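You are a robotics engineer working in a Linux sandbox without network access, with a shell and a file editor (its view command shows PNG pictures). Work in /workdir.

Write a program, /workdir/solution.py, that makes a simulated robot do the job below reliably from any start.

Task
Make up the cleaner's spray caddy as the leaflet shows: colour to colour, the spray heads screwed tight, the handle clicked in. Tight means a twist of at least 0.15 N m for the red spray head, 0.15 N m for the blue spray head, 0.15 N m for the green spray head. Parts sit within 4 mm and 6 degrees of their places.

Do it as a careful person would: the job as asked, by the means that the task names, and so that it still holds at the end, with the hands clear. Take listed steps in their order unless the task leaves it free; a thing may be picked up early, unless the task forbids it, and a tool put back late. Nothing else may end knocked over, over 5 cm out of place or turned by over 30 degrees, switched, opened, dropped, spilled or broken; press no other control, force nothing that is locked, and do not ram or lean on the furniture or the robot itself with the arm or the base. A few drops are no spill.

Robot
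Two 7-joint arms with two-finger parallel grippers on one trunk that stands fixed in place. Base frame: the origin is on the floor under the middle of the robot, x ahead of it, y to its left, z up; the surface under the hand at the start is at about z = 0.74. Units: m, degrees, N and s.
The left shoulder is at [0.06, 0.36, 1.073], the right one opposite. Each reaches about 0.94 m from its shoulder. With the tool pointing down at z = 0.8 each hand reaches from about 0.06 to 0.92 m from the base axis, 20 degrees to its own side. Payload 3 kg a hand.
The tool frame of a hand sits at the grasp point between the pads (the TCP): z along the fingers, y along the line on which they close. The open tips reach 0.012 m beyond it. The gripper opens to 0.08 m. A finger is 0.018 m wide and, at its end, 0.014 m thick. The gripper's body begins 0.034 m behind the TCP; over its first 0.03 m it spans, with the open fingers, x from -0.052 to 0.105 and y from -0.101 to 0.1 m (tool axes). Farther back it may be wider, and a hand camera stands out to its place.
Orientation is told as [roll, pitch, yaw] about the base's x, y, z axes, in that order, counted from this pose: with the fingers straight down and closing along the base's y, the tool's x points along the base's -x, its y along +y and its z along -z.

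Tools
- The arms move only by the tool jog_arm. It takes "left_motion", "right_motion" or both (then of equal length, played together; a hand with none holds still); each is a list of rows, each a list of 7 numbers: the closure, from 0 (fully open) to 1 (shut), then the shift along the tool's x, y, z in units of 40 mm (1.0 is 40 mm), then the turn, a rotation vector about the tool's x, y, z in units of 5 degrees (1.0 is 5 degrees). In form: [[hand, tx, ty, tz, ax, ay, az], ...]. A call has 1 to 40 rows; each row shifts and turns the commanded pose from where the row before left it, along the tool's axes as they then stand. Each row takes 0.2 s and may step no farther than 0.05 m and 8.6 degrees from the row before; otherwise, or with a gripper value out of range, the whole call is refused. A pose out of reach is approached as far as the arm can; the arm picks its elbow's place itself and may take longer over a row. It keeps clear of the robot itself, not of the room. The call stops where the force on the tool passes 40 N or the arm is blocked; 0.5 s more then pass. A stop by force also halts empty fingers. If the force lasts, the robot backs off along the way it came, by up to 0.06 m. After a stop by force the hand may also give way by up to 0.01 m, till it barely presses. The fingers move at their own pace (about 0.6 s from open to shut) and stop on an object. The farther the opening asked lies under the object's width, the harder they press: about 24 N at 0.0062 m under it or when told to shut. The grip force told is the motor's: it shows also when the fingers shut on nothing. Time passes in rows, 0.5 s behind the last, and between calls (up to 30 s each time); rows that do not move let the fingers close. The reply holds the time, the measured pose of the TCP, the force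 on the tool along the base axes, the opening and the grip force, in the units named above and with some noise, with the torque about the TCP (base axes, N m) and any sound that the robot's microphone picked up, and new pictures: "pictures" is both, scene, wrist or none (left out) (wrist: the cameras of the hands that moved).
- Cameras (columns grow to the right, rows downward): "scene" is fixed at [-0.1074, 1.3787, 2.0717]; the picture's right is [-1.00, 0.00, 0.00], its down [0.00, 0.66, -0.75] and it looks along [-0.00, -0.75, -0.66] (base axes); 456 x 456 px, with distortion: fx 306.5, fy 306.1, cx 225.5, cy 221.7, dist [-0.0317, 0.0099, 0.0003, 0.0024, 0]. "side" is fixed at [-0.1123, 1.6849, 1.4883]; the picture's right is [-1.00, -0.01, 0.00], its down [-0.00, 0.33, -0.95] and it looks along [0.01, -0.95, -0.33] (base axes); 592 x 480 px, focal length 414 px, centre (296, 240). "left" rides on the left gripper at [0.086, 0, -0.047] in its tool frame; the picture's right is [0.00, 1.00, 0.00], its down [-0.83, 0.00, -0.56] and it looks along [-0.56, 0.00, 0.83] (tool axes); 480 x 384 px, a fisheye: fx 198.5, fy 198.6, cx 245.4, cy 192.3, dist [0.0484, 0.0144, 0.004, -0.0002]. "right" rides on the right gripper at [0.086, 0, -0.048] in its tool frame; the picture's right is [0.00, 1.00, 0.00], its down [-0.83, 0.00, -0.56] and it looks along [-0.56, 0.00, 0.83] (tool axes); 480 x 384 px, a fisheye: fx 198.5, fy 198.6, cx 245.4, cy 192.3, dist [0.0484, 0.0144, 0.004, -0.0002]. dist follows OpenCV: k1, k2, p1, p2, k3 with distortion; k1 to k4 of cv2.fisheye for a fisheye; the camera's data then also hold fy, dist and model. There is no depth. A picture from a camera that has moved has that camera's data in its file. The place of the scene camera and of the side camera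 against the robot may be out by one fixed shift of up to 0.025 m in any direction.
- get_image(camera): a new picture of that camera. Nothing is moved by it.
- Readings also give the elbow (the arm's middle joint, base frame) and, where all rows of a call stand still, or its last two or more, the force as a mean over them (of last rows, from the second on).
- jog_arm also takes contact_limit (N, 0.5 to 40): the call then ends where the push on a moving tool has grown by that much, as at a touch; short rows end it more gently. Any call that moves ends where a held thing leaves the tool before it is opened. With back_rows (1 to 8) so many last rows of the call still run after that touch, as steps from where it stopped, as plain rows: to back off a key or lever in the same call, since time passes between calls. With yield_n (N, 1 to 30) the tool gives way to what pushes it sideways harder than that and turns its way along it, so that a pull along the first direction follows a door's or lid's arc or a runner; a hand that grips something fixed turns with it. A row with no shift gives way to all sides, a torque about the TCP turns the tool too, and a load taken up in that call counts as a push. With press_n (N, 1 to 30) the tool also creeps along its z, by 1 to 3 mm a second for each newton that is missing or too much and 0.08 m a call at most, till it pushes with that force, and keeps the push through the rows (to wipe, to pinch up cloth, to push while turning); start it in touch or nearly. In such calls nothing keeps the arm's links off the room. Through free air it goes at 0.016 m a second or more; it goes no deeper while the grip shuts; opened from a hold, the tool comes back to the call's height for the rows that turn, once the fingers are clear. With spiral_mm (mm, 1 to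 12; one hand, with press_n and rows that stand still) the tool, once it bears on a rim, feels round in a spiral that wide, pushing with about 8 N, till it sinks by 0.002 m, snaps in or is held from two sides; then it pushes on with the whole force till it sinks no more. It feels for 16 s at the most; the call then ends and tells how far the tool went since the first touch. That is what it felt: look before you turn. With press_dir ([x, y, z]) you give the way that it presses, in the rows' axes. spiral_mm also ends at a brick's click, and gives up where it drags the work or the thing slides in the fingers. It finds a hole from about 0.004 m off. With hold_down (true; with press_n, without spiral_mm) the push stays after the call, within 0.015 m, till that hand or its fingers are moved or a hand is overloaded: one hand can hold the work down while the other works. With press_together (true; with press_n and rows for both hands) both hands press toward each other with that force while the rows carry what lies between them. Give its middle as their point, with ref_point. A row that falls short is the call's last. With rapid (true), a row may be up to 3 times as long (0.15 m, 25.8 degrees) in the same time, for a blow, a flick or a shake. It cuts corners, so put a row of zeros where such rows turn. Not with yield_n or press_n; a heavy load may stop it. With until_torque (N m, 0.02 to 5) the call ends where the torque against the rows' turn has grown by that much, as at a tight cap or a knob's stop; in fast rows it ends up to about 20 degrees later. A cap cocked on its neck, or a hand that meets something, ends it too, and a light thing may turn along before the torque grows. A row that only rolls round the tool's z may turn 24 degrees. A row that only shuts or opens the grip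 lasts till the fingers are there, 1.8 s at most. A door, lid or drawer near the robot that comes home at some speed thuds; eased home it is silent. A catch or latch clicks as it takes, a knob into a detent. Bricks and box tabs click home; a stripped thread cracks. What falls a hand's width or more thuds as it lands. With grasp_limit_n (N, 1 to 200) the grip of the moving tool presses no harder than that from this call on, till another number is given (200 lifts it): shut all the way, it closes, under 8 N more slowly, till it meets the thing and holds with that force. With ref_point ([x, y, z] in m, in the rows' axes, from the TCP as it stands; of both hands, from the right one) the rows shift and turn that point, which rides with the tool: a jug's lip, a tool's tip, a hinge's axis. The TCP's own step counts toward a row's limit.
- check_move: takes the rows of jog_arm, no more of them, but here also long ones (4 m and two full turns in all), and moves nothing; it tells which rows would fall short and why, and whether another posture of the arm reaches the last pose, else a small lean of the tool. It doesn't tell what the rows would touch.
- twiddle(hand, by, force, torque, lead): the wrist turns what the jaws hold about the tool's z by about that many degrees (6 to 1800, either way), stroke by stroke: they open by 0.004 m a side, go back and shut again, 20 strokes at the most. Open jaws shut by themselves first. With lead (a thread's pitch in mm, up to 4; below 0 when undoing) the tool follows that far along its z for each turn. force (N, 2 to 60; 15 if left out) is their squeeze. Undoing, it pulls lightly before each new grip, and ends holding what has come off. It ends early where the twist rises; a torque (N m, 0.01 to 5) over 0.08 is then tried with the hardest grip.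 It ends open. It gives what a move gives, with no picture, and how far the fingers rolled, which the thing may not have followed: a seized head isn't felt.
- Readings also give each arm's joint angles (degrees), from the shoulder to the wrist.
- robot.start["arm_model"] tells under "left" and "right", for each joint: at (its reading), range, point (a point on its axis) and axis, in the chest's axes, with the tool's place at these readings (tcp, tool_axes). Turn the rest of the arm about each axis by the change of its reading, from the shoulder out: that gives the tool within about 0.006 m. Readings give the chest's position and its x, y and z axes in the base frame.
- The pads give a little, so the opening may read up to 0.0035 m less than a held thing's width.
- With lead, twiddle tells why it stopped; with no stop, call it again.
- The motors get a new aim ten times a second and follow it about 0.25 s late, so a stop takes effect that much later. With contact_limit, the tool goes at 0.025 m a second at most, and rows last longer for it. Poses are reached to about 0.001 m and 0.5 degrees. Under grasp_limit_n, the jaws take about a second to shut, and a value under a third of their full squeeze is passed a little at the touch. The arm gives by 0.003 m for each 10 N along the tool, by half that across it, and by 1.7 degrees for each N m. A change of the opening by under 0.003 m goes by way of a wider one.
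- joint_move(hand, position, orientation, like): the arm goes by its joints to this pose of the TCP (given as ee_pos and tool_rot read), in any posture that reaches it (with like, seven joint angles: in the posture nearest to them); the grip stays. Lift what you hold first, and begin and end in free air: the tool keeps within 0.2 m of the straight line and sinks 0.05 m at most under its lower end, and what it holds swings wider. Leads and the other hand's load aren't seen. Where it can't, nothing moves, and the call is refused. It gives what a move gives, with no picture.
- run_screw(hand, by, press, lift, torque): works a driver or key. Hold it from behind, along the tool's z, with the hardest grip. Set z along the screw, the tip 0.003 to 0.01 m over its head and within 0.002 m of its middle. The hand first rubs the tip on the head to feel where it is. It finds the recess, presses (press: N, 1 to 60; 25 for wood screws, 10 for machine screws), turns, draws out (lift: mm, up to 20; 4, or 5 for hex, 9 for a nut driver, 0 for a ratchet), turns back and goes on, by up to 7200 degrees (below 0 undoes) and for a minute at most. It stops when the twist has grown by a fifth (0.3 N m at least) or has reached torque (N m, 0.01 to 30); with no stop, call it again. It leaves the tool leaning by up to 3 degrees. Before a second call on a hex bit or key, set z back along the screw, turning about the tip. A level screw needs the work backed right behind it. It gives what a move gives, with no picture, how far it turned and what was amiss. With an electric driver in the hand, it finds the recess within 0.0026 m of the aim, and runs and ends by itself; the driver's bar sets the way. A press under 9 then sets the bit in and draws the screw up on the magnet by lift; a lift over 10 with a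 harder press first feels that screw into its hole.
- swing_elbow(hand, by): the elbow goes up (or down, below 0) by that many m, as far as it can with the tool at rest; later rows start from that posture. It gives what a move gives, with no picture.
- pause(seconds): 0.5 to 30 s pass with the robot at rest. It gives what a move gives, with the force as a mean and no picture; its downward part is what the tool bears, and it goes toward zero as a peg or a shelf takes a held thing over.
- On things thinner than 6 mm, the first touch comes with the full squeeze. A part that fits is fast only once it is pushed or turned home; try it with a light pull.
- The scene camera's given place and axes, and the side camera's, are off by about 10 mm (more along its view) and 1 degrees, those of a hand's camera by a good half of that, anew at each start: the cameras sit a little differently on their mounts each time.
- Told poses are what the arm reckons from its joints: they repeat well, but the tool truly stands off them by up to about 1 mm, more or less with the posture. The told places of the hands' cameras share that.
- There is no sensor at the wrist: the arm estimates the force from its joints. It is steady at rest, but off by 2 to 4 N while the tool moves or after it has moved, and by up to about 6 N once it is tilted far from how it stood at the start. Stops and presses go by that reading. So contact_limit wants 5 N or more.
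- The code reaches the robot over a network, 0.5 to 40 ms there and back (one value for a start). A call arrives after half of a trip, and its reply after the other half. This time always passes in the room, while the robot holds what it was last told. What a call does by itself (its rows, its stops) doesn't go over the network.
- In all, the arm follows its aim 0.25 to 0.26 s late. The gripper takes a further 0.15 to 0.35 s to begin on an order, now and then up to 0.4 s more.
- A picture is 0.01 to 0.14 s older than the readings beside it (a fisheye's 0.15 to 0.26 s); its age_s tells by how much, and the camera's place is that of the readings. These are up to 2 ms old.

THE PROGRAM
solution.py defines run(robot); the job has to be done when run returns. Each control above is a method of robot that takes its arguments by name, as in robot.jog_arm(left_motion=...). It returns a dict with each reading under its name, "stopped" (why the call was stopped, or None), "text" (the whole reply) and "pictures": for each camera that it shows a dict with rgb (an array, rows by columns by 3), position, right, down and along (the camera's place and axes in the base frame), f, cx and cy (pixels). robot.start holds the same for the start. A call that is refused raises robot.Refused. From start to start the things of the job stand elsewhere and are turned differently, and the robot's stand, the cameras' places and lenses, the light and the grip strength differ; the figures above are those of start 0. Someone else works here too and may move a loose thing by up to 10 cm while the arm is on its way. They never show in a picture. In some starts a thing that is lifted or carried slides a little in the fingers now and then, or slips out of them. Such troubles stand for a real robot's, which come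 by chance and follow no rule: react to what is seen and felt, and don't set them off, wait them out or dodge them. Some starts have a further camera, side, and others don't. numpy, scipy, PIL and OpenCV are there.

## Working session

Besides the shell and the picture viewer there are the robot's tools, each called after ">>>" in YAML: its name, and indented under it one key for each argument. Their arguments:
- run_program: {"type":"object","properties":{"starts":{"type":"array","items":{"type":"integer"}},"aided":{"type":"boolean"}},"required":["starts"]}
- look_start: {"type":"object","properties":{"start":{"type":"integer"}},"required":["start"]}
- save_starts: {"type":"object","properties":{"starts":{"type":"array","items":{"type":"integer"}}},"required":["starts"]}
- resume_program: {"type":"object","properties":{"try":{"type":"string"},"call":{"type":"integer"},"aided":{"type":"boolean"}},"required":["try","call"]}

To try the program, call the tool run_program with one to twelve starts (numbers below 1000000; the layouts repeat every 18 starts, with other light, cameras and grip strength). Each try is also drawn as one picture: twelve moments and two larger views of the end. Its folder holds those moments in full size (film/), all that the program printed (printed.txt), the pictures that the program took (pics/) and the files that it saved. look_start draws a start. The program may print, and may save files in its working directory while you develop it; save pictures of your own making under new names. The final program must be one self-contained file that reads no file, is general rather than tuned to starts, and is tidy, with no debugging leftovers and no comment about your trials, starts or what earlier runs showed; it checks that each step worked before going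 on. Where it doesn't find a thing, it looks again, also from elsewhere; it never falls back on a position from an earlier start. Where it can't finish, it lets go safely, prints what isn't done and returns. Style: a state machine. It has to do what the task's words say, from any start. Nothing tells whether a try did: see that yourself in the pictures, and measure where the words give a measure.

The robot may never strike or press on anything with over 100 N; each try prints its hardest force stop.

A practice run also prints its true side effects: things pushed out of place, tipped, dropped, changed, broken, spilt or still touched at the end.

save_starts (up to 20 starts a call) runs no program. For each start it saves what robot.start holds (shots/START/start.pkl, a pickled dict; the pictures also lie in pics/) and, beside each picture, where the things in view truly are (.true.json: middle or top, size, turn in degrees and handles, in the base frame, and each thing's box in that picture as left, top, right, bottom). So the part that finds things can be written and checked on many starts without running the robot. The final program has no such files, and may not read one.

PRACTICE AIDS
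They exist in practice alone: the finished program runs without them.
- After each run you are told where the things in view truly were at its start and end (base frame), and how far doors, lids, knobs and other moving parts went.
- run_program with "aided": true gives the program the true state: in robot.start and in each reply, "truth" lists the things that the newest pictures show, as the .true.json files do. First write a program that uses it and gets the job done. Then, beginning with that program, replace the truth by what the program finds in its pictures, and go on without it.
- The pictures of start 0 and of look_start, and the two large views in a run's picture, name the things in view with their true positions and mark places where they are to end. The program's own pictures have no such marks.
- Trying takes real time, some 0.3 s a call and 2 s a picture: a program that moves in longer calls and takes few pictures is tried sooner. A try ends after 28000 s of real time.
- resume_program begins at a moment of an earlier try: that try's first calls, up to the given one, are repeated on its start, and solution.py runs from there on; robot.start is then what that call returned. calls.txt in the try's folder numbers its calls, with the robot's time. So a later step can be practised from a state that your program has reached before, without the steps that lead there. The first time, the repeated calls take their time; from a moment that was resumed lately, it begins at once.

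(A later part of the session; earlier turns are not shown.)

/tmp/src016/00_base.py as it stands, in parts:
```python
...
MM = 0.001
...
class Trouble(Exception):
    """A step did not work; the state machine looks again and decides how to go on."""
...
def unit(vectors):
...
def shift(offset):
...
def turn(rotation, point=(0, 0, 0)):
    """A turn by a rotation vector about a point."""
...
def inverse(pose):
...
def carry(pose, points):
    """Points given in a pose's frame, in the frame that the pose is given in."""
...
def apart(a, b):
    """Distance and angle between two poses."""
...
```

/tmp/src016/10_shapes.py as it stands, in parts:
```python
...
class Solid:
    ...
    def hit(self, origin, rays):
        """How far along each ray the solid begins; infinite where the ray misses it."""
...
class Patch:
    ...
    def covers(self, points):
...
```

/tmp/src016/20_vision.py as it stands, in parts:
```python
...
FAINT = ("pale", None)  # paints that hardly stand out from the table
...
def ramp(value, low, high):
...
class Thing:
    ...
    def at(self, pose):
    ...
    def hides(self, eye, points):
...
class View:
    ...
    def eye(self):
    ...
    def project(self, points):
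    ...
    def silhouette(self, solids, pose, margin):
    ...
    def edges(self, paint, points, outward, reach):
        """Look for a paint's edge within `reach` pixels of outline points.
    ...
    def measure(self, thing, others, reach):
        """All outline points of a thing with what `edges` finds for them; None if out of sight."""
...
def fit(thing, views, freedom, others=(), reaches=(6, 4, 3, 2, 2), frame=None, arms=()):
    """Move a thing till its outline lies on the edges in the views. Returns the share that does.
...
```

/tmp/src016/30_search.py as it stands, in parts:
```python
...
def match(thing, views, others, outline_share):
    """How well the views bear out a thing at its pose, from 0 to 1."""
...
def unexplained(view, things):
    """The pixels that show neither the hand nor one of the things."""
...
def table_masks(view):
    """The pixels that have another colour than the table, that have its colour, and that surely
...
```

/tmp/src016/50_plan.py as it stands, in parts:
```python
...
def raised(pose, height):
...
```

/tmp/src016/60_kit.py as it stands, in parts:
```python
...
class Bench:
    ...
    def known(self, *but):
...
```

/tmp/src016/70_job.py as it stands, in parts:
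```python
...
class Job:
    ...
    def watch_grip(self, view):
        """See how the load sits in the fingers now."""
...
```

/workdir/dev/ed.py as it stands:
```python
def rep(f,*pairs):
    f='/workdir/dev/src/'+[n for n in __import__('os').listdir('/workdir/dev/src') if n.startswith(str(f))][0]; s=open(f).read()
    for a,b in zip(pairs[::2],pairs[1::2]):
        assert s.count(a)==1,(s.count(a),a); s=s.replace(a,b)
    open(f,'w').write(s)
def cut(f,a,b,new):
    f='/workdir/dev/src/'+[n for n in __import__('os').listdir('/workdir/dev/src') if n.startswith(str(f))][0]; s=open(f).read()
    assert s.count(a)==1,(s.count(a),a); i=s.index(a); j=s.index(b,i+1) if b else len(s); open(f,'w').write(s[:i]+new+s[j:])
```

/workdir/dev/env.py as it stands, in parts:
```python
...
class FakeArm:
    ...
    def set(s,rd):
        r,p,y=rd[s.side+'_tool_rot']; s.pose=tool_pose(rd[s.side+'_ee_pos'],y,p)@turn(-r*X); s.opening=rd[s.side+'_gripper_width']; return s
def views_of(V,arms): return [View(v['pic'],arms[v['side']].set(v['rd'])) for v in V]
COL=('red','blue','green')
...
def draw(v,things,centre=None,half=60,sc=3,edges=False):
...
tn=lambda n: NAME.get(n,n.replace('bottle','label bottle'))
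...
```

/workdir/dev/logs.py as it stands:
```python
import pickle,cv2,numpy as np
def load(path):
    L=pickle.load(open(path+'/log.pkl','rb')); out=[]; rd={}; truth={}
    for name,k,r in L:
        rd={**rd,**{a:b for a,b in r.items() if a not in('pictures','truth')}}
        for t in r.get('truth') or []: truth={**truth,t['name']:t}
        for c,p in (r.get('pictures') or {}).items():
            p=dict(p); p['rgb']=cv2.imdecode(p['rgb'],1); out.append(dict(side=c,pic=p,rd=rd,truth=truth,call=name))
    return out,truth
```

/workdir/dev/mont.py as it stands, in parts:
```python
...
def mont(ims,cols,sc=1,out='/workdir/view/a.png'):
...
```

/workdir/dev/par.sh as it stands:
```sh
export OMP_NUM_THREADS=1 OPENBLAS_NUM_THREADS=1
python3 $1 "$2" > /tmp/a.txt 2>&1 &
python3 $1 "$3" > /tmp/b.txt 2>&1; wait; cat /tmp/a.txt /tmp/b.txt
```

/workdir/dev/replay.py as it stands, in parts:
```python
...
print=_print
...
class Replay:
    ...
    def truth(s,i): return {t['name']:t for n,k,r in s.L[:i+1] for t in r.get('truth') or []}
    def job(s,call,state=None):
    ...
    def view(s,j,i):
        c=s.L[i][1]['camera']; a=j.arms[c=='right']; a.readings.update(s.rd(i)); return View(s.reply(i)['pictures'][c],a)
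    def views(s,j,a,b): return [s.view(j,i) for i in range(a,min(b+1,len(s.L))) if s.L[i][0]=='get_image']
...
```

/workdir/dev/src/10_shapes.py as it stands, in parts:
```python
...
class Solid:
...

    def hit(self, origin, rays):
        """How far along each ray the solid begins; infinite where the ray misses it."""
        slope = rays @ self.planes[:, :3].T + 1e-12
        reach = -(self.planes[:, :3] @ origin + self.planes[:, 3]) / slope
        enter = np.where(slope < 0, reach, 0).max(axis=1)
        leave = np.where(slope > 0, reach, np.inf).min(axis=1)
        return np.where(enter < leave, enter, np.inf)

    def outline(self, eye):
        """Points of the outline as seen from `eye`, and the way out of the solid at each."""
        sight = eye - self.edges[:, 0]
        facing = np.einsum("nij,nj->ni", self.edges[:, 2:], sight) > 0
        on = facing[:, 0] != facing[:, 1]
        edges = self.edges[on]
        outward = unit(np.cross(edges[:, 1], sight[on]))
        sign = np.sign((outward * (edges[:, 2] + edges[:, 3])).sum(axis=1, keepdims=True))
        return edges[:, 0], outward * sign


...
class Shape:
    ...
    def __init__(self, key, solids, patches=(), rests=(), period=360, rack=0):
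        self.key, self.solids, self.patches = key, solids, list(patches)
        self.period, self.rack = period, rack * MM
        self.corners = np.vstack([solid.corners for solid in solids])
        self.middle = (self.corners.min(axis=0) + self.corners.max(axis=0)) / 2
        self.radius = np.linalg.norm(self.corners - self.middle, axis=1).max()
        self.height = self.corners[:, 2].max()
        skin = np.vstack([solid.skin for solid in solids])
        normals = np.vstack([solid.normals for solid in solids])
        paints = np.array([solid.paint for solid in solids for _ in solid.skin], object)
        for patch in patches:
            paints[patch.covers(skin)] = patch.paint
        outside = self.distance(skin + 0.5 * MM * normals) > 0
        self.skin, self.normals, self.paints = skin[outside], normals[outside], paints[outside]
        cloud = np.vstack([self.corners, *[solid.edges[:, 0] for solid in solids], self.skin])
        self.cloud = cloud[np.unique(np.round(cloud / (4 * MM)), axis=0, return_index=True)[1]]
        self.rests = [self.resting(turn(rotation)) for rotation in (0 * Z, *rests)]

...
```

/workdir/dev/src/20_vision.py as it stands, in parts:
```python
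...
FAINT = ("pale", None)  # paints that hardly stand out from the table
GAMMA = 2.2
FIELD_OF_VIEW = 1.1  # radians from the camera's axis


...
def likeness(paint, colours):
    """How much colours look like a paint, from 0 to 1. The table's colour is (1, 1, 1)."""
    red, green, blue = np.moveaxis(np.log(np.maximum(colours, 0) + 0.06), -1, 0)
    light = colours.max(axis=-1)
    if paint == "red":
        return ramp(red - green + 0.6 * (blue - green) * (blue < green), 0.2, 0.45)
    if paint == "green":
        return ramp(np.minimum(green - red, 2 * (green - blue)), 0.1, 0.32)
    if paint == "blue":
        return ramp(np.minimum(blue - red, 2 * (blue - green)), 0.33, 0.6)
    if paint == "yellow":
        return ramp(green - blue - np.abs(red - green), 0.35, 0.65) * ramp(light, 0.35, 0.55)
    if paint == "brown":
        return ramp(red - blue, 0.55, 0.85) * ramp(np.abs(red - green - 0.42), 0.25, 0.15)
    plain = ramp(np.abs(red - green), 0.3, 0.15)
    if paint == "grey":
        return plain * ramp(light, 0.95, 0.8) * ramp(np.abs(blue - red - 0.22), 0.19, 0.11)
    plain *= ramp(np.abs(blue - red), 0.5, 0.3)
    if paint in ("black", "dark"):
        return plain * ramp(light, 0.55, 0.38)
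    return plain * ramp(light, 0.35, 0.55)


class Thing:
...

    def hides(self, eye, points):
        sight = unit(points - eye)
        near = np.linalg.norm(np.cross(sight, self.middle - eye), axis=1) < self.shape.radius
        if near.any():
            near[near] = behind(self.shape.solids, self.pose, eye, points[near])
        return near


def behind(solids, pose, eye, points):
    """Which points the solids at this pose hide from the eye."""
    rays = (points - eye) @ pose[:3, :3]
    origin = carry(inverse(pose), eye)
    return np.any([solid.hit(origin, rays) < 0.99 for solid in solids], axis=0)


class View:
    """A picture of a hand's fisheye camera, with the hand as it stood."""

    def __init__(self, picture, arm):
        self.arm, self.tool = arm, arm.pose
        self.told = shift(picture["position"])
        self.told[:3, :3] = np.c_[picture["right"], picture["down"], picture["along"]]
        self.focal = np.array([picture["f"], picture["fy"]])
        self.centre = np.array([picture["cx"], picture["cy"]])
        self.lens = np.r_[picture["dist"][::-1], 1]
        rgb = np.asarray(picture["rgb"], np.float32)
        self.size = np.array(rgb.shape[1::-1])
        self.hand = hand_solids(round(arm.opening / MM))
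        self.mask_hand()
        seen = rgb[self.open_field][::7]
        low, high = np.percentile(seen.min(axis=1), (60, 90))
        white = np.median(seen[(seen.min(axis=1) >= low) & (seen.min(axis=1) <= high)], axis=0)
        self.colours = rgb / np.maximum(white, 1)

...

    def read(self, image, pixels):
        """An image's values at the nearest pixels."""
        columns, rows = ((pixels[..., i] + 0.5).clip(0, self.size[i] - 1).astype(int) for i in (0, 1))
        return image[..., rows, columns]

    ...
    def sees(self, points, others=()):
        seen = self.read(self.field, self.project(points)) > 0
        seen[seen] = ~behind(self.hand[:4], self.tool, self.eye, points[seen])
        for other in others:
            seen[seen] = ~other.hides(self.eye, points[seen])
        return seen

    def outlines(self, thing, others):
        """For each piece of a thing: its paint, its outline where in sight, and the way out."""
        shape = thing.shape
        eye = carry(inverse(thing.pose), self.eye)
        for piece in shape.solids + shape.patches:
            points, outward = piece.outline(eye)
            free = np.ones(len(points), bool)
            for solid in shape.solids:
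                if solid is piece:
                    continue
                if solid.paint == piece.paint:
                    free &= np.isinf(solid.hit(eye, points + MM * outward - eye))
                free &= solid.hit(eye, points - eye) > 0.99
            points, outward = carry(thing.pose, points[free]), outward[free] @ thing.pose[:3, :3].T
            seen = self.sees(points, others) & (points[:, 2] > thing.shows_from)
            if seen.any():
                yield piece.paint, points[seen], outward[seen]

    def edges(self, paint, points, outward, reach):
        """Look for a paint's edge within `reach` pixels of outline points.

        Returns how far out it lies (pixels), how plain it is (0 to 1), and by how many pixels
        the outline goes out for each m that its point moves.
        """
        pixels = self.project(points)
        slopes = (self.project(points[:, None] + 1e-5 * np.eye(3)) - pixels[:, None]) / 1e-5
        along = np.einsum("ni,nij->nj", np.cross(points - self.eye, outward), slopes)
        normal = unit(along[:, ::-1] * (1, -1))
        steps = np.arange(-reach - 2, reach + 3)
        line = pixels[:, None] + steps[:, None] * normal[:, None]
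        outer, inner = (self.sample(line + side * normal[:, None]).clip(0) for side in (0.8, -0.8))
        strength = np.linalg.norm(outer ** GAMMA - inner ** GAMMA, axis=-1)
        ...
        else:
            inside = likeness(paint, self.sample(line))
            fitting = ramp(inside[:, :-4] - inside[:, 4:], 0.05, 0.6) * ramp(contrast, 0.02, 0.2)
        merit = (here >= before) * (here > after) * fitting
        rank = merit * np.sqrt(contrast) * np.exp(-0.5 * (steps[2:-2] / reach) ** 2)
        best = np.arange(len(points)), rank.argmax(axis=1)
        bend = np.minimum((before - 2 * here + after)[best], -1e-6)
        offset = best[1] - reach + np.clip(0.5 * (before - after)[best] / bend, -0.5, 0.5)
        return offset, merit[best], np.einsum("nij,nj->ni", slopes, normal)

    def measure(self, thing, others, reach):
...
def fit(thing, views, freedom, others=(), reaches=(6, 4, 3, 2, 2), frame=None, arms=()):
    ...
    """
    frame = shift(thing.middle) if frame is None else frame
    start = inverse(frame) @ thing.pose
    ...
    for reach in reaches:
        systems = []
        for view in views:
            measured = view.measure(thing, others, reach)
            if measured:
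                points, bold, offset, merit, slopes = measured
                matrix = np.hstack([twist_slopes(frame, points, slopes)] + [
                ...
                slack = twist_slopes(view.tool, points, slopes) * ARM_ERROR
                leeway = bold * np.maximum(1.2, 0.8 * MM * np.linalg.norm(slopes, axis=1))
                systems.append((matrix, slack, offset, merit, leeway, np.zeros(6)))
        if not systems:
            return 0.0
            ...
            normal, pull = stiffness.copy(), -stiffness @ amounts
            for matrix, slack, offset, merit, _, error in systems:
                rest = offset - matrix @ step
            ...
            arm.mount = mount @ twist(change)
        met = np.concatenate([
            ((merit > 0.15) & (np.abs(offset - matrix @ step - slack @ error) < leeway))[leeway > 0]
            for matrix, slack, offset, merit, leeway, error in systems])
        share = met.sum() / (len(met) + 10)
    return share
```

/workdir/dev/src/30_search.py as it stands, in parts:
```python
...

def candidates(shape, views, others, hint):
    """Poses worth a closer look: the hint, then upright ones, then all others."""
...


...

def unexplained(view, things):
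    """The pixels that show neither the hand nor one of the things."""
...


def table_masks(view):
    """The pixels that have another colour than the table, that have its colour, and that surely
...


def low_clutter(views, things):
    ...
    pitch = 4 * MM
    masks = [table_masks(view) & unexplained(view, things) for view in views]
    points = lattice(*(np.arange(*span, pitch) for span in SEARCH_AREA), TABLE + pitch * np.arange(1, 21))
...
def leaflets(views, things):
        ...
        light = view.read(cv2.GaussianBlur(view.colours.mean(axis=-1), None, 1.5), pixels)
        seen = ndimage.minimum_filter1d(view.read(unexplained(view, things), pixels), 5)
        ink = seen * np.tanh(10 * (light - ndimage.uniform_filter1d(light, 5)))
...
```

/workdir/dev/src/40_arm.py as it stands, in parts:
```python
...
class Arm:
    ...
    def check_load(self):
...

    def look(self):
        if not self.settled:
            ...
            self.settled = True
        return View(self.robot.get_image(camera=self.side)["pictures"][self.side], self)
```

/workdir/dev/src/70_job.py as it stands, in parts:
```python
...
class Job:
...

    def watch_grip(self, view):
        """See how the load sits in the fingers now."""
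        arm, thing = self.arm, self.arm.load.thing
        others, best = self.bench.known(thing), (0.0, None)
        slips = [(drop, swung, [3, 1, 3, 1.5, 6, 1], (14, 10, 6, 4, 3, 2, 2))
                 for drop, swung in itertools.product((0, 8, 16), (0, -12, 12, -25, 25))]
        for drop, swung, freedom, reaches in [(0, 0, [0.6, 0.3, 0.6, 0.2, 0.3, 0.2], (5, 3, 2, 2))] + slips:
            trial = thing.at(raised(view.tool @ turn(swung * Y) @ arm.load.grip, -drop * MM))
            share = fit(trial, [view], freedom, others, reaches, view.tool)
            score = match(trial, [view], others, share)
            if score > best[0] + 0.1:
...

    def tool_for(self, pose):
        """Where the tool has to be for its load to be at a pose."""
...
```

```bash
cd /workdir/dev; export OMP_NUM_THREADS=1 OPENBLAS_NUM_THREADS=1; python3 - <<'E'
from ed import *
rep(20,'return ramp(red - blue, 0.55, 0.85) * ramp(np.abs(red - green - 0.42), 0.25, 0.15)',
 'return ramp(red - blue, 0.2, 0.85) * ramp(np.abs(red - green - 0.42), 0.32, 0.12)',
'''    """A picture of a hand's fisheye camera, with the hand as it stood."""

    def __init__(self, picture, arm):''','''    """A picture of a hand's fisheye camera, with the hand as it stood.

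    Its colours count from that of the table, as it shows between the known `things`.
    """

    def __init__(self, picture, arm, things):''',
'''        seen = rgb[self.open_field][::7]
''','''        seen = rgb[self.unexplained(things)][::7]
''',
'''    def read(self, image, pixels):''','''    def unexplained(self, things):
        """The pixels that show neither the hand nor one of the things."""
        pixels = self.open_field.copy()
        for thing in things:
            pixels &= ~self.silhouette(thing.shape.solids, thing.pose, 2)
        return pixels if pixels.sum() > 1000 else self.open_field

    def read(self, image, pixels):''',
'''        Returns how far out it lies (pixels), how plain it is (0 to 1), and by how many pixels
        the outline goes out for each m that its point moves.
''','''        Returns how far out it lies (pixels), how plain it is (0 to 1), by how many pixels the
        outline goes out for each m that its point moves, and how much the point counts: a short
        side of the outline tells nearly as much as a long one.
''',
'''        return offset, merit[best], np.einsum("nij,nj->ni", slopes, normal)
''','''        fellows = ramp(normal @ normal.T, 0.7, 0.95).sum(axis=1)
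        return offset, merit[best], np.einsum("nij,nj->ni", slopes, normal), 8 / (4 + fellows)
''',
'points, bold, offset, merit, slopes = measured','points, bold, offset, merit, slopes, worth = measured',
'''                leeway = bold * np.maximum(1.2, 0.8 * MM * np.linalg.norm(slopes, axis=1))
                systems.append((matrix, slack, offset, merit, leeway, np.zeros(6)))
''','''                leeway = np.maximum(1.2, 0.8 * MM * np.linalg.norm(slopes, axis=1))
                systems.append((matrix, slack, offset, merit * worth ** LSW * (1.2 / leeway) ** LEE, np.zeros(6)))
                marks.append((bold * worth, merit > 0.15, leeway))
''',
'''        systems = []
''','''        systems, marks = [], []
''',
'for matrix, slack, offset, merit, _, error in systems:','for matrix, slack, offset, merit, error in systems:',
'''        met = np.concatenate([
            ((merit > 0.15) & (np.abs(offset - matrix @ step - slack @ error) < leeway))[leeway > 0]
            for matrix, slack, offset, merit, leeway, error in systems])
        share = met.sum() / (len(met) + 10)
''','''        worth, plain, leeway = map(np.concatenate, zip(*marks))
        miss = np.concatenate([offset - matrix @ step - slack @ error
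                               for matrix, slack, offset, _, error in systems])
        share = worth @ (plain * ramp(np.abs(miss) / leeway, 1.5, 0.6)) / (worth.sum() + 3)
''','GAMMA = 2.2\n','GAMMA = 2.2\nLSW, LEE = 1, 2\n')
cut(30,'def unexplained(view, things):','def table_masks','')
rep(30,'table_masks(view) & unexplained(view, things)','table_masks(view) & view.unexplained(things)','view.read(unexplained(view, things), pixels)','view.read(view.unexplained(things), pixels)')
rep(40,'def look(self):','def look(self, things):','[self.side], self)','[self.side], self, things)')
E
sed -i "s/return View(s.reply(i)\['pictures'\]\[c\],a)/a.check_load() if a.holds() else 0; return View(s.reply(i)['pictures'][c],a,j.bench.known())/" replay.py
sed -i "s/View(v\['pic'\],arms\[v\['side'\]\].set(v\['rd'\]))/View(v['pic'],arms[v['side']].set(v['rd']),())/" env.py
cat > g1.py <<'E'
"""in-hand fit: scores of the hypotheses against the truth"""
from replay import *
def cases(runs,only=''):
    for run in runs:
        R=Replay(run); seen=set()
        for (c,st) in sorted(R.S):
            if st!='put_in': continue
            j=R.job(c,st)
            if j.part.name in seen or not any(o in j.part.name for o in only.split(',')): continue
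            seen.add(j.part.name); ids=[]
            for i in range(c+1,c+12):
                if i>=len(R.L) or 'contact_limit' in R.L[i][1]: break
                if R.L[i][0]=='get_image': ids.append(i)
            for i in ids[:2]: yield run,i,j,R.view(j,i),R.truth(i).get(tn(j.part.name))
if __name__=='__main__':
  for run,i,j,v,T in cases(eval(sys.argv[1]),'red,handle,squeegee,brush'):
    t=j.part; O=j.bench.known(t); out=[]
    for fr,re in(([.01]*6,(2,)),([.8,.3,.8,.3,.7,.3],(5,3,2,2)),([3,1,5,1.5,8,1],(10,6,4,3,2,2))):
        u=t.at(v.tool@j.arm.load.grip); s=fit(u,[v],fr,O,re,v.tool)
        out.append(f"{s:.2f} {np.round((u.middle-T['centre'])@v.tool[:3,:3]/MM,1)} {u.lean:.1f}".ljust(29))
    print(run[9:],i,t.name[-8:].ljust(8),*out,T['tilt'])
E
sh par.sh g1.py "['015_start13','016_start0']" "['016_start11','016_start5']"
```

```text
13 53 d bottle 0.39 [ 0.2  0.8 -0.4] 0.1     0.68 [-1.1  0.9 -0.9] 0.6     0.89 [-1.5  1.  -1.4] 0.1     0
13 55 d bottle 0.90 [ 0.2 -0.5 -0.1] 0.1     0.89 [ 0.3 -0.3 -0.6] 0.2     0.89 [ 0.5 -0.2 -1.4] 0.2     0
13 105 d refill 0.81 [ 1.7 -0.3 -0.7] 0.2     0.81 [ 1.3 -0.1 -0.9] 0.3     0.85 [ 1.1  0.3 -1.1] 0.8     0
13 107 d refill 0.80 [ 1.9 -0.5 -1.2] 0.2     0.79 [ 1.6 -0.3 -1.2] 0.4     0.86 [ 1.4  0.1 -1.4] 0.8     0
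13 210 ray head 0.57 [-0.9  0.6  0.3] 0.1     0.66 [-1.3  0.8 -0. ] 0.2     0.69 [-1.7  1.1 -0.1] 0.3     0
13 212 ray head 0.39 [-0.9  0.6  0.5] 6.5     0.56 [-1.6  0.7  0. ] 6.7     0.58 [-4.1  0.9  3.8] 2.5     6
13 392 handle   0.12 [0.8 0.1 0.4] 0.1        0.40 [ 0.1  0.6 -0.1] 0.4     0.59 [-0.1  1.3  0.7] 0.8     0
13 394 handle   0.20 [0.6 0.1 0.1] 0.1        0.42 [0.9 0.5 0.2] 0.2        0.54 [ 5.1  0.6 -0.6] 3.2     0
13 415 squeegee 0.28 [ 0.8  0.  -1.3] 0.1     0.50 [-0.4  0.4 -1.9] 0.8     0.60 [-0.   1.  -3.4] 1.7     0
13 417 squeegee 0.38 [ 0.8  0.6 -1.3] 0.1     0.53 [ 0.   1.1 -1.7] 0.5     0.63 [-0.4  1.6 -2.8] 1.4     0
13 433 brush    0.58 [ 0.3  0.2 -0.5] 0.3     0.70 [-0.4  0.5 -0.6] 0.4     0.81 [ 0.2  0.8 -1.4] 1.2     1
13 435 brush    0.47 [ 1.1 -0.4 -0.9] 2.4     0.51 [ 1.  -0.2 -1. ] 2.4     0.71 [ 1.   0.2 -1.6] 1.0     2
0 103 d bottle 0.89 [ 0.3 -0.5  0.2] 0.1     0.89 [-0.  -0.4 -0.1] 0.3     0.89 [ 0.  -0.2 -0.6] 0.6     0
0 106 d bottle 0.89 [ 0.1 -0.9 -0.8] 0.1     0.89 [-0.1 -0.6 -0.9] 0.2     0.89 [ 0.  -0.3 -1.5] 0.5     0
0 157 d refill 0.66 [-0.5  0.  -0.4] 0.2     0.79 [-0.7  0.3 -0.5] 0.2     0.92 [-0.4  1.  -1. ] 0.9     0
0 159 d refill 0.74 [-0.8  0.2 -0.6] 0.1     0.80 [-1.   0.4 -0.6] 0.2     0.88 [-0.7  0.8 -1.2] 1.0     0
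0 230 ray head 0.71 [-1.1  0.5  0.1] 0.1     0.69 [-1.1  0.4  0.1] 0.1     0.75 [-1.1  0.3  0.1] 0.2     0
0 232 ray head 0.67 [-1.2 -0.5  0.3] 0.1     0.68 [-1.1 -0.6  0.3] 0.1     0.79 [-0.7 -0.8  0.6] 0.9     0
0 501 handle   0.63 [-0.7  0.6 -0.8] 0.1     0.67 [-1.2  0.8 -0.9] 0.3     0.66 [-1.5  1.1 -0.4] 0.4     0
0 503 handle   0.53 [-0.6  0.5 -0.2] 0.1     0.54 [-0.6  0.7 -0.2] 0.2     0.46 [3.2 1.3 0.8] 2.8        0
0 524 squeegee 0.53 [ 3.5  0.5 -0.4] 0.3     0.54 [ 3.5  0.5 -0.5] 0.4     0.61 [-0.8  0.5 -0.6] 1.4     0
0 526 squeegee 0.51 [ 3.7  0.9 -0.8] 0.3     0.51 [ 3.8  1.  -0.8] 0.3     0.63 [-0.8  1.  -1.5] 1.8     0
0 568 brush    0.23 [-0.5  0.2  0.1] 0.1     0.31 [-0.6  0.4 -0.2] 0.1     0.75 [-0.4  1.7 -0.9] 0.5     0
0 570 brush    0.22 [ 0.3 -0.3  0.2] 1.3     0.27 [-0.2 -0.3  0. ] 1.1     0.74 [-0.   1.2 -0.6] 0.1     1
11 54 d bottle 0.89 [-0.1 -0.  -0.2] 0.1     0.89 [-0.2 -0.1 -0.5] 0.1     0.89 [-0.1 -0.1 -1. ] 0.2     0
11 56 d bottle 0.89 [-0.1 -0.  -0.2] 0.1     0.89 [-0.2 -0.1 -0.5] 0.1     0.89 [-0.1 -0.1 -1. ] 0.2     0
11 108 d refill 0.84 [ 0.3 -0.5  0. ] 0.2     0.83 [ 0.7 -0.5 -0. ] 0.2     0.82 [ 1.  -0.8 -0.2] 0.4     0
11 110 d refill 0.30 [-0.  -0.2  0.1] 0.3     0.56 [-0.9  0.2 -0.2] 0.7     0.58 [ 0.8  0.7 -2.5] 1.3     0
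11 166 ray head 0.83 [-0.7  0.5 -1. ] 0.2     0.84 [-0.4  0.5 -0.7] 0.2     0.84 [-0.6  0.8 -0.4] 0.5     0
11 168 ray head 0.81 [-0.6 -0.3 -1. ] 0.2     0.80 [-0.3 -0.2 -0.8] 0.2     0.85 [-0.5  0.1 -0.4] 0.5     0
11 400 handle   0.50 [ 1.1 -0.6  0.3] 0.1     0.60 [ 0.2 -0.7 -0.2] 0.4     0.71 [-0.4 -0.8 -1.1] 0.6     0
11 402 handle   0.52 [ 0.8 -0.8  0.2] 0.1     0.52 [ 0.7 -0.8  0.2] 0.1     0.63 [ 5.2 -0.6  0.9] 4.5     0
11 423 squeegee 0.55 [ 3.1 -1.5  0.1] 0.4     0.58 [ 3.1 -1.4  0. ] 0.4     0.73 [ 0.1 -1.1 -0.6] 0.6     0
11 425 squeegee 0.62 [ 2.7 -0.3 -0.3] 0.4     0.62 [ 2.7 -0.3 -0.3] 0.4     0.75 [-0.8 -0.2 -0.7] 0.5     0
11 488 brush    0.73 [-0.1 -0.3  0.7] 0.1     0.74 [-0.6 -0.3  0.4] 0.4     0.75 [-0.3 -0.4 -0.2] 0.8     0
11 490 brush    0.58 [-0.5 -0.8  0.1] 0.1     0.65 [-0.9 -0.8 -0.1] 0.3     0.64 [-0.7 -1.  -0.9] 0.9     0
5 54 d bottle 0.85 [-0.8  0.1 -0.1] 0.0     0.89 [-0.2  0.2 -0.3] 0.2     0.89 [ 0.3  0.4 -1. ] 0.2     0
5 56 d bottle 0.68 [-0.6 -0.1  0.2] 0.2     0.84 [-1.   0.1  0.1] 0.5     0.89 [-0.6  0.4 -1.1] 0.5     0
5 109 d refill 0.61 [ 1.5  0.9 -1.5] 0.1     0.73 [ 0.7  1.  -1.8] 0.4     0.82 [ 0.2  0.6 -1.4] 1.2     1
5 111 d refill 0.40 [ 1.   1.9 -1.9] 0.5     0.63 [ 0.1  1.9 -2.2] 0.1     0.69 [-0.5  1.6 -2. ] 0.6     1
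5 166 ray head 0.46 [-0.2  0.1  0.7] 0.1     0.58 [-0.5  0.1  0.3] 0.2     0.71 [-1.1  0.4 -0.5] 1.5     0
5 168 ray head 0.51 [-0.5 -0.5  0.3] 0.1     0.58 [-0.7 -0.4  0. ] 0.1     0.64 [-1.2 -0.4 -0.1] 0.4     0
```

```bash
cd /workdir/dev; export OMP_NUM_THREADS=1 OPENBLAS_NUM_THREADS=1; cat >> env.py <<'E'
def draw_met(v,t,others,half=120,sc=3,centre=None):
    c=t.middle if centre is None else centre; im=np.ascontiguousarray(draw(v,[],c,half,sc)[::-1,::-1]); o=(v.project(c)-half).round()
    im=(255*(im/255)**.7).astype(np.uint8)
    P,bold,off,mer,sl,w=v.measure(t,others,3); lee=np.maximum(1.2,.8*MM*np.linalg.norm(sl,axis=1))
    for q,b,f,m,l in zip(((v.project(P)-o)*sc+(sc-1)/2).round().astype(int),bold,off,mer,lee):
        cv2.circle(im,tuple(q),1 if not b else 2,(255,0,0) if m<.15 else (0,255,0) if abs(f)<l else (255,255,0),-1)
    return np.ascontiguousarray(im[::-1,::-1])
E
cat > g2.py <<'E'
from g1 import *
ims=[]; want=eval(sys.argv[1])
for run in dict(want):
  for _,i,j,v,T in cases([run]):
    if (run,i) not in want: continue
    t=j.part; O=j.bench.known(t); u=t.at(v.tool@j.arm.load.grip); s=fit(u,[v],[1,1,1,.7,.7,.7],O,(5,3,2,2),v.tool); print(s)
    ims.append(draw_met(v,u,O,centre=carry(v.tool,Z*.025),half=125,sc=2))
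mont(ims,3)
E
python3 g2.py "[('016_start11',400),('016_start11',402),('015_start13',394),('015_start13',415),('015_start13',210),('016_start5',168)]"
```

```text
0.6324856984236634
0.526323637988932
0.6782983803081023
0.5528358806687956
0.5500021285205726
0.6282961452026509
```

View /workdir/view/a.png

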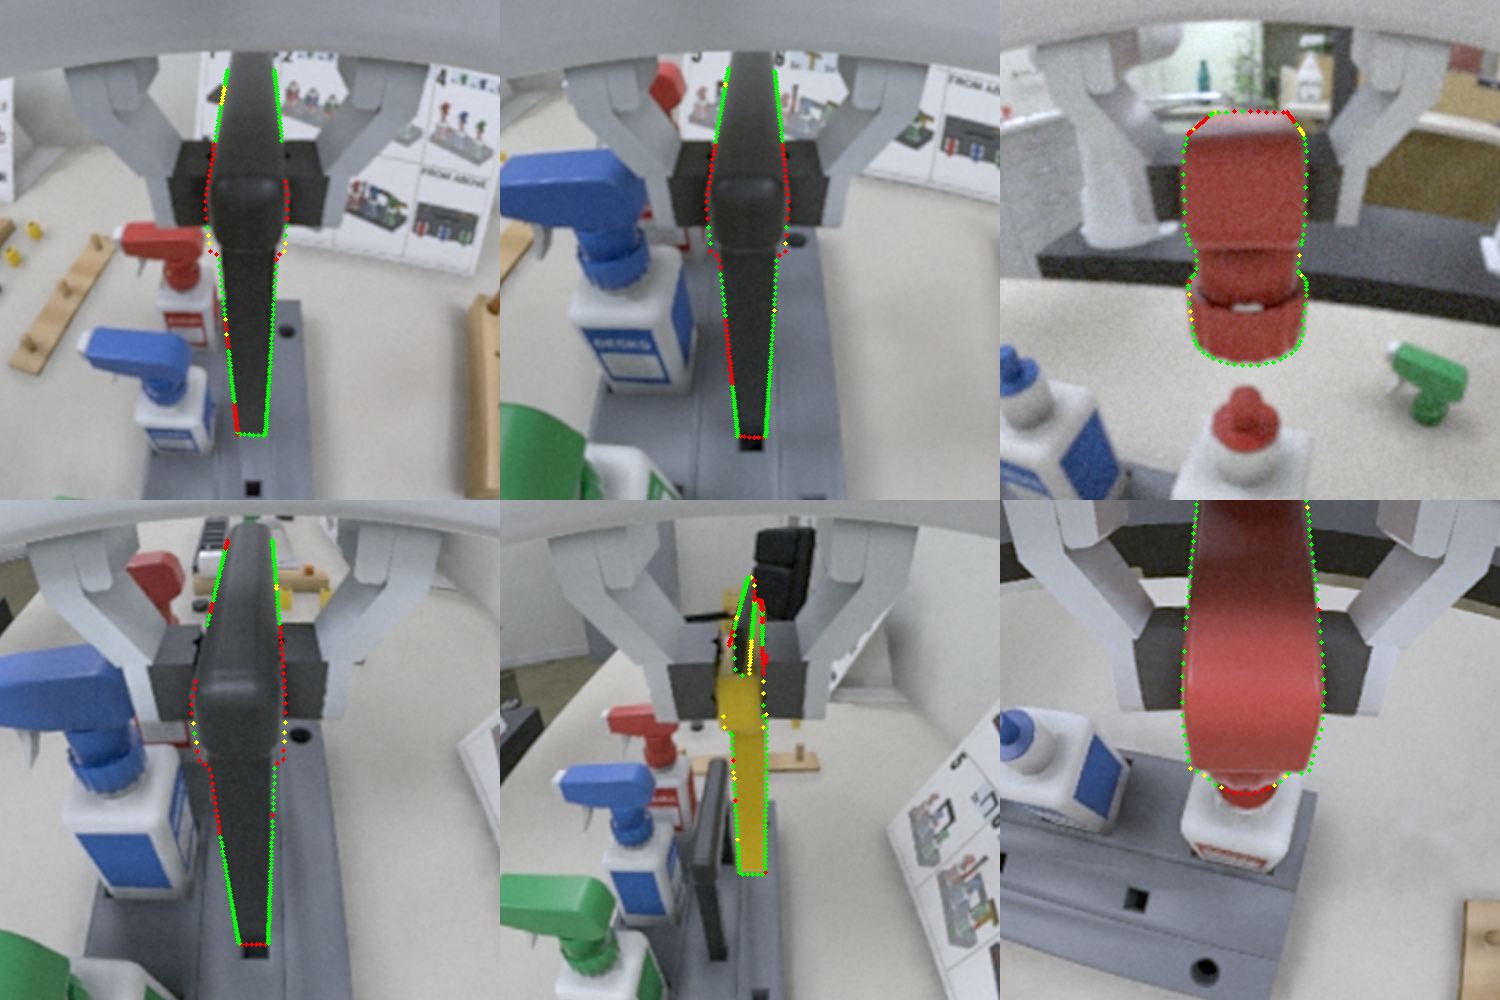

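```bash
cd /workdir/dev; export OMP_NUM_THREADS=1 OPENBLAS_NUM_THREADS=1; python3 - <<'E'
from ed import *
rep(10,'''    def outline(self, eye):
        sight = unit(eye - self.edges[:, 0])''','''    def hit(self, origin, rays):
        slope = rays @ self.normal
        reach = (self.corners[0] - origin) @ self.normal / np.minimum(slope, -1e-12)
        return np.where((slope < 0) & self.covers(origin + reach[:, None] * rays), reach, np.inf)

    def outline(self, eye):
        sight = unit(eye - self.edges[:, 0])''')
rep(20,'''    def hides(self, eye, points):
        sight = unit(points - eye)
        near = np.linalg.norm(np.cross(sight, self.middle - eye), axis=1) < self.shape.radius
        if near.any():
            near[near] = behind(self.shape.solids, self.pose, eye, points[near])
        return near


def behind(solids, pose, eye, points):
    """Which points the solids at this pose hide from the eye."""
    rays = (points - eye) @ pose[:3, :3]
    origin = carry(inverse(pose), eye)
    return np.any([solid.hit(origin, rays) < 0.99 for solid in solids], axis=0)
''','''    def depths(self, pieces, eye, points):
        """Like `depths`, for some of this thing's pieces."""
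        found = np.full(len(points), np.inf)
        middle = self.middle - eye
        near = middle @ middle - (unit(points - eye) @ middle) ** 2 < self.shape.radius ** 2
        if pieces and near.any():
            found[near] = depths(pieces, self.pose, eye, points[near])
        return found


def depths(pieces, pose, eye, points):
    """Where the lines of sight to points meet the pieces at this pose: 0 at the eye, 1 at the point."""
    rays = (points - eye) @ pose[:3, :3]
    origin = carry(inverse(pose), eye)
    return np.min([piece.hit(origin, rays) for piece in pieces], axis=0)
''',
'''        seen[seen] = ~behind(self.hand[:4], self.tool, self.eye, points[seen])
        for other in others:
            seen[seen] = ~other.hides(self.eye, points[seen])
        return seen
''','''        seen[seen] = depths(self.hand[:4], self.tool, self.eye, points[seen]) > 0.99
        for other in others:
            seen[seen] = other.depths(other.shape.solids, self.eye, points[seen]) > 0.99
        return seen

    def stands_out(self, paint, points, others):
        """Which points have nothing behind them that looks like the paint."""
        alike = DARK if paint in DARK else (paint,)
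        free = np.isinf(depths(self.hand[:2], self.tool, self.eye, points)) | (paint not in DARK)
        for other in others:
            pieces = [piece for piece in other.shape.pieces if piece.paint in alike]
            free &= np.isinf(other.depths(pieces, self.eye, points))
        return free
''',
'for piece in shape.solids + shape.patches:\n            points','for piece in shape.pieces:\n            points',
'''            if seen.any():
                yield''','''            if piece in shape.solids and piece.paint not in FAINT and seen.any():
                seen &= self.stands_out(piece.paint, points + 1.5 * MM * outward, others)
            if seen.any():
                yield''',
'GAMMA = 2.2\n','DARK = ("black", "dark")\nGAMMA = 2.2\n')
rep(10,'self.key, self.solids, self.patches = key, solids, list(patches)','self.key, self.solids, self.pieces = key, solids, [*solids, *patches]')
rep(30,'for piece in shape.solids + shape.patches','for piece in shape.pieces')
cut(70,'    def watch_grip','    def tool_for','''    def watch_grip(self, view):
        """See how the load sits in the fingers now."""
        arm, thing = self.arm, self.arm.load.thing
        share, pose = fit_in_hand(thing, arm.load.grip, view, self.bench.known(thing))
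        if share < 0.3:
            raise Trouble(f"the {thing.name} is not to be seen in the fingers")
        arm.load = arm.load._replace(grip=inverse(view.tool) @ pose)
        arm.check_load()

''')
rep(30,'def candidates(shape','''def fit_in_hand(thing, grip, view, others):
    """Fit a held thing, which may have slid or swung between the pads. Returns the share and pose."""
    trial = thing.at(view.tool @ grip)
    share = fit(trial, [view], [1.5, 1, 1.5, 0.8, 1.2, 0.6], others, (7, 5, 3, 2, 2), view.tool)
    found = [(share + 0.06, trial.pose)]
    for drop, swung in itertools.product((0, 6, 13), (0, -7, 7, -15, 15, -25, 25)):
        trial = thing.at(raised(view.tool @ turn(swung * Y) @ grip, -drop * MM))
        share = fit(trial, [view], [3, 1, 4, 1, 5, 0.8], others, (12, 8, 5, 3, 2, 2), view.tool)
        distance, angle = apart(trial.pose @ inverse(grip), view.tool)
        found.append((share - 2 * distance - 0.002 * angle, trial.pose))
    return max(found, key=lambda result: result[0])


def candidates(shape''')
E
cat > g3.py <<'E'
from g1 import *
rng=np.random.default_rng(1)
for run,i,j,v,T in cases(eval(sys.argv[1]),sys.argv[2] if len(sys.argv)>2 else 'red,handle,squeegee,brush'):
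    t=j.part; O=j.bench.known(t); g=j.arm.load.grip; t0=time.time(); s,P=fit_in_hand(t,g,v,O); dt=time.time()-t0; u=t.at(P); e=[]
    for k in range(4):
        d=np.array([rng.normal()*2,0,-rng.uniform(0,10)])*MM; a=rng.normal()*9*(k%2)
        s2,Q=fit_in_hand(t,turn(a*Y)@shift(d)@g,v,O); e.append(np.linalg.norm((Q-P)[:2,3])/MM)
    print(run[9:],i,t.name[-8:].ljust(8),f"{s:.2f} {np.round((u.middle-T['centre'])@v.tool[:3,:3]/MM,1)} {u.lean:.1f}/{T['tilt']}".ljust(32),np.round(e,1),f'{dt:.1f}s',flush=True)
E
sh par.sh g3.py "['015_start13','016_start0']" "['016_start11','016_start5']"
```

```text
13 53 d bottle 0.95 [-1.3  1.  -1.3] 0.1/0      [0.2 0.2 0.2 0.2] 0.9s
13 55 d bottle 0.95 [ 0.4 -0.2 -1. ] 0.1/0      [0.1 0.2 0.2 0.1] 0.7s
13 105 d refill 0.92 [ 1.2  0.3 -0.9] 0.4/0      [0.2 1.3 0.7 0.8] 0.8s
13 107 d refill 0.93 [ 1.4  0.1 -1.2] 0.5/0      [0.3 0.3 0.4 0.4] 0.8s
13 210 ray head 0.75 [-1.6  1.1 -0.1] 0.2/0      [2.1 1.  0.5 0.5] 0.8s
13 212 ray head 0.62 [-1.9  1.1 -0.2] 6.8/6      [4.4 3.5 2.3 2.6] 0.8s
13 392 handle   0.68 [-0.1  1.3  0.2] 0.4/0      [0.6 1.2 1.9 0.3] 0.9s
13 394 handle   0.77 [ 0.2  1.2 -0.3] 0.2/0      [0.1 0.4 0.9 0.6] 0.9s
13 415 squeegee 0.64 [-0.8  1.  -2.1] 1.2/0      [ 1.1  8.5 10.   0.8] 0.7s
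13 417 squeegee 0.67 [-0.8  1.6 -2.1] 1.0/0      [2.1 2.4 2.7 1.4] 0.8s
13 433 brush    0.98 [-0.1  0.9 -1. ] 0.9/1      [0.1 0.2 0.2 0.2] 0.6s
13 435 brush    0.82 [ 0.9  0.2 -1.3] 0.8/2      [0.3 0.2 0.  0.8] 0.6s
0 103 d bottle 0.95 [-0.  -0.2 -0.4] 0.5/0      [0.1 0.2 0.2 0. ] 0.8s
0 106 d bottle 0.95 [-0.  -0.3 -1.2] 0.3/0      [0.  0.1 0.  0. ] 0.8s
0 157 d refill 0.94 [-0.6  0.9 -0.5] 0.3/0      [0.4 0.6 0.6 0.5] 0.7s
0 159 d refill 0.92 [-1.   0.7 -0.7] 0.5/0      [0.1 0.1 0.6 0.3] 0.7s
0 230 ray head 0.83 [-1.   0.2  0.1] 0.1/0      [0.8 1.3 0.7 0. ] 0.9s
0 232 ray head 0.83 [-1.1 -0.8  0.4] 0.1/0      [0.7 0.5 0.1 0.4] 0.9s
0 501 handle   0.77 [-1.4  1.1 -0.6] 0.3/0      [0.6 0.5 0.3 0.2] 0.9s
0 503 handle   0.63 [-0.8  0.9 -0.1] 0.1/0      [3.1 2.  1.1 0.6] 0.8s
0 524 squeegee 0.63 [ 0.5  0.6 -2. ] 1.9/0      [2.6 1.9 2.1 0.8] 0.7s
0 526 squeegee 0.61 [-0.6  1.  -1.7] 1.8/0      [1.4 0.9 1.4 6.9] 0.8s
0 568 brush    0.90 [-0.5  1.7 -0.7] 0.3/0      [0.2 0.1 0.1 0.4] 0.5s
0 570 brush    0.91 [-0.3  1.1 -0.3] 0.3/1      [0.1 0.1 0.  0. ] 0.6s
11 54 d bottle 0.95 [-0.2 -0.1 -0.7] 0.1/0      [0.  0.  0.1 0.1] 0.9s
11 56 d bottle 0.95 [-0.2 -0.1 -0.7] 0.1/0      [0.  0.3 0.1 0. ] 0.7s
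11 108 d refill 0.88 [ 0.8 -0.7 -0.1] 0.2/0      [0.5 1.5 0.5 0.4] 0.8s
11 110 d refill 0.68 [-0.9  0.7 -0.5] 0.5/0      [3.5 0.6 5.1 0.5] 0.9s
11 166 ray head 0.90 [-0.4  0.8 -0.5] 0.2/0      [0.4 2.1 0.5 1.6] 0.7s
11 168 ray head 0.92 [-0.4  0.2 -0.6] 0.2/0      [4.  2.2 3.7 1.6] 0.8s
11 400 handle   0.78 [-1.1 -0.8  0.3] 0.9/0      [0.3 0.4 0.2 0.4] 0.9s
11 402 handle   0.79 [ 0.7 -0.8  0.1] 0.1/0      [ 4.6 10.2  4.4  0.3] 0.9s
11 423 squeegee 0.80 [ 0.7 -1.3 -1.1] 0.7/0      [0.4 0.1 1.2 0.3] 0.7s
11 425 squeegee 0.80 [ 0.3 -0.3 -1.8] 0.9/0      [6.9 2.1 0.8 0.5] 0.7s
11 488 brush    0.88 [-0.5 -0.4  0.2] 0.5/0      [0.1 0.3 0.2 0.3] 0.6s
11 490 brush    0.78 [-1.1 -1.  -0.2] 0.5/0      [0.2 0.2 0.2 0.6] 0.6s
5 54 d bottle 0.95 [ 0.1  0.4 -0.8] 0.1/0      [0.  0.  0.1 0.1] 0.9s
5 56 d bottle 0.95 [-0.7  0.4 -0.7] 0.4/0      [0.  0.1 0.1 0.1] 0.8s
5 109 d refill 0.91 [ 0.1  0.7 -1.8] 0.8/1      [0.7 1.4 0.7 0.5] 0.8s
5 111 d refill 0.70 [-0.2  1.8 -2.2] 0.3/1      [0.2 0.4 0.6 0.2] 0.8s
5 166 ray head 0.92 [-1.1  0.5 -0.3] 1.0/0      [0.4 0.3 0.4 0.2] 0.8s
5 168 ray head 0.92 [-1.4 -0.1 -0.5] 0.9/0      [0.4 0.4 0.4 0.7] 0.8s
```

```bash
cd /workdir/dev; cat > st.py <<'E'
"""st.py RUNPREFIX: pushes for each insertion"""
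import sys,glob,re
for f in sorted(glob.glob(f'/workdir/runs/{sys.argv[1]}*/dev.txt')):
    out=[]; cur=None
    for ln in open(f):
        m=re.match(r'\[(\d+) .*\] (\w+) (.*)',ln)
        if m: cur=[''.join(w[0] for w in m[3].split()) if ' ' in m[3] else m[3][:3],0,m[1]] if m[2]=='PUT_IN' else None; out+=[cur] if cur else []
        elif cur and ln.startswith('  push'): cur[1]+=1
    print(f.split('/')[3],' '.join(f'{a}:{n}'+(f'@{c}' if n>2 else '') for a,n,c in out if n!=1),f'({len(out)})')
E
python3 st.py 01[56]; sed -n '/^\[228/,/^\[28/p' ../runs/016_start0/dev.txt | cut -c1-150 | head -40
```

```text
015_start13 rsh:5@208 (12)
016_start0 rsh:17@228 rsh:3@267 bsh:13@346 squ:16@522 bru:17@566 bru:11@610 (14)
016_start11 rsh:5@163 gsh:3@335 (12)
016_start12  (1)
016_start15  (0)
016_start2 rr:34@105 rsh:3@234 (8)
016_start5  (7)
[228 431.5s] PUT_IN red spray head
  grip [230] [ 0.1 -0.1  0. ] [-0.  0. -0.] red spray head err [-0.4  1.1 -0.1] tilt 0.1/0 yaw 89.2/89.0 foot 0.92
  grip [232] [ 0.1 -0.1  0. ] [-0.  0. -0.] red spray head err [ 0.7  1.  -0.3] tilt 0.0/0 yaw 89.3/89.0 foot 0.921
  push [234] 33.9 went 25.1 hit True z 0.9291 F [-0.2, -0.5, -0.7]
  push [236] 12.8 went 1.9 hit True z 0.9311 F [-0.2, -1.7, -0.4]
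  push [238] 14.8 went 5.3 hit True z 0.9294 F [-0.3, -0.9, 0.5]
  push [240] 13.1 went 2.1 hit True z 0.9309 F [-0.5, 0.2, 0.5]
  push [242] 14.6 went 6.7 hit True z 0.9285 F [0.8, -0.6, 0.0]
  push [244] 12.2 went 3.9 hit True z 0.9293 F [0.1, -0.6, -1.1]
  push [246] 13.0 went 2.4 hit True z 0.9307 F [-0.1, -0.3, -1.8]
  push [248] 14.4 went 3.7 hit True z 0.9310 F [0.1, -0.4, -1.8]
  push [250] 14.7 went 3.9 hit True z 0.9310 F [-0.3, -0.1, -0.8]
  push [252] 14.7 went 4.0 hit True z 0.9309 F [0.1, -0.7, -0.3]
  push [254] 14.6 went 4.3 hit True z 0.9310 F [0.2, -1.1, 0.1]
  push [256] 14.7 went 5.5 hit True z 0.9292 F [-0.8, -0.5, 0.4]
  push [258] 12.9 went 4.2 hit True z 0.9293 F [-0.5, -0.9, 0.0]
  push [260] 13.0 went 1.7 hit True z 0.9310 F [0.5, -1.6, -0.1]
  push [262] 14.7 went 4.2 hit True z 0.9308 F [-0.3, -0.4, 0.5]
  push [264] 14.5 went 3.5 hit True z 0.9310 F [0.1, -0.4, 0.4]
  push [266] 14.7 went 3.4 hit True z 0.9312 F [-0.3, 0.4, 1.4]
  !! [266] the red spray head does not go in
   red spray head err [ 0.4  1.2 -0. ] tilt 0.0/0 yaw 88.8/89.0 foot 0.881
  > PUT_IN: the red spray head does not go in
[266 485.4s] RECOVER red spray head
   red spray head err [ 0.1  0.6 -0.1] tilt 0.1/0 yaw 88.7/89.0 foot 0.93
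[267 486.9s] PUT_IN red spray head
  grip [269] [ 0.2 -0.1  0. ] [-0.  -0.  -0.1] red spray head err [ 0.2  1.4 -0.1] tilt 0.0/0 yaw 88.8/89.0 foot 0.92
  grip [271] [ 0.2 -0.1 -0. ] [-0.  -0.  -0.1] red spray head err [ 0.3  1.3 -0.1] tilt 0.1/0 yaw 88.8/89.0 foot 0.92
  push [273] 33.0 went 23.1 hit True z 0.9305 F [0.1, -0.2, -0.5]
  push [275] 14.1 went 4.1 hit True z 0.9309 F [0.7, -0.3, 0.0]
  push [277] 14.5 went 13.7 hit False z 0.9212 F [-0.2, -1.2, 2.3]
  > The red spray head is in.
   red spray head err [0.6 1.2 0.2] tilt 0.1/0 yaw 88.6/89.0 foot 0.871
[280 504.4s] SCREW red spray head
```

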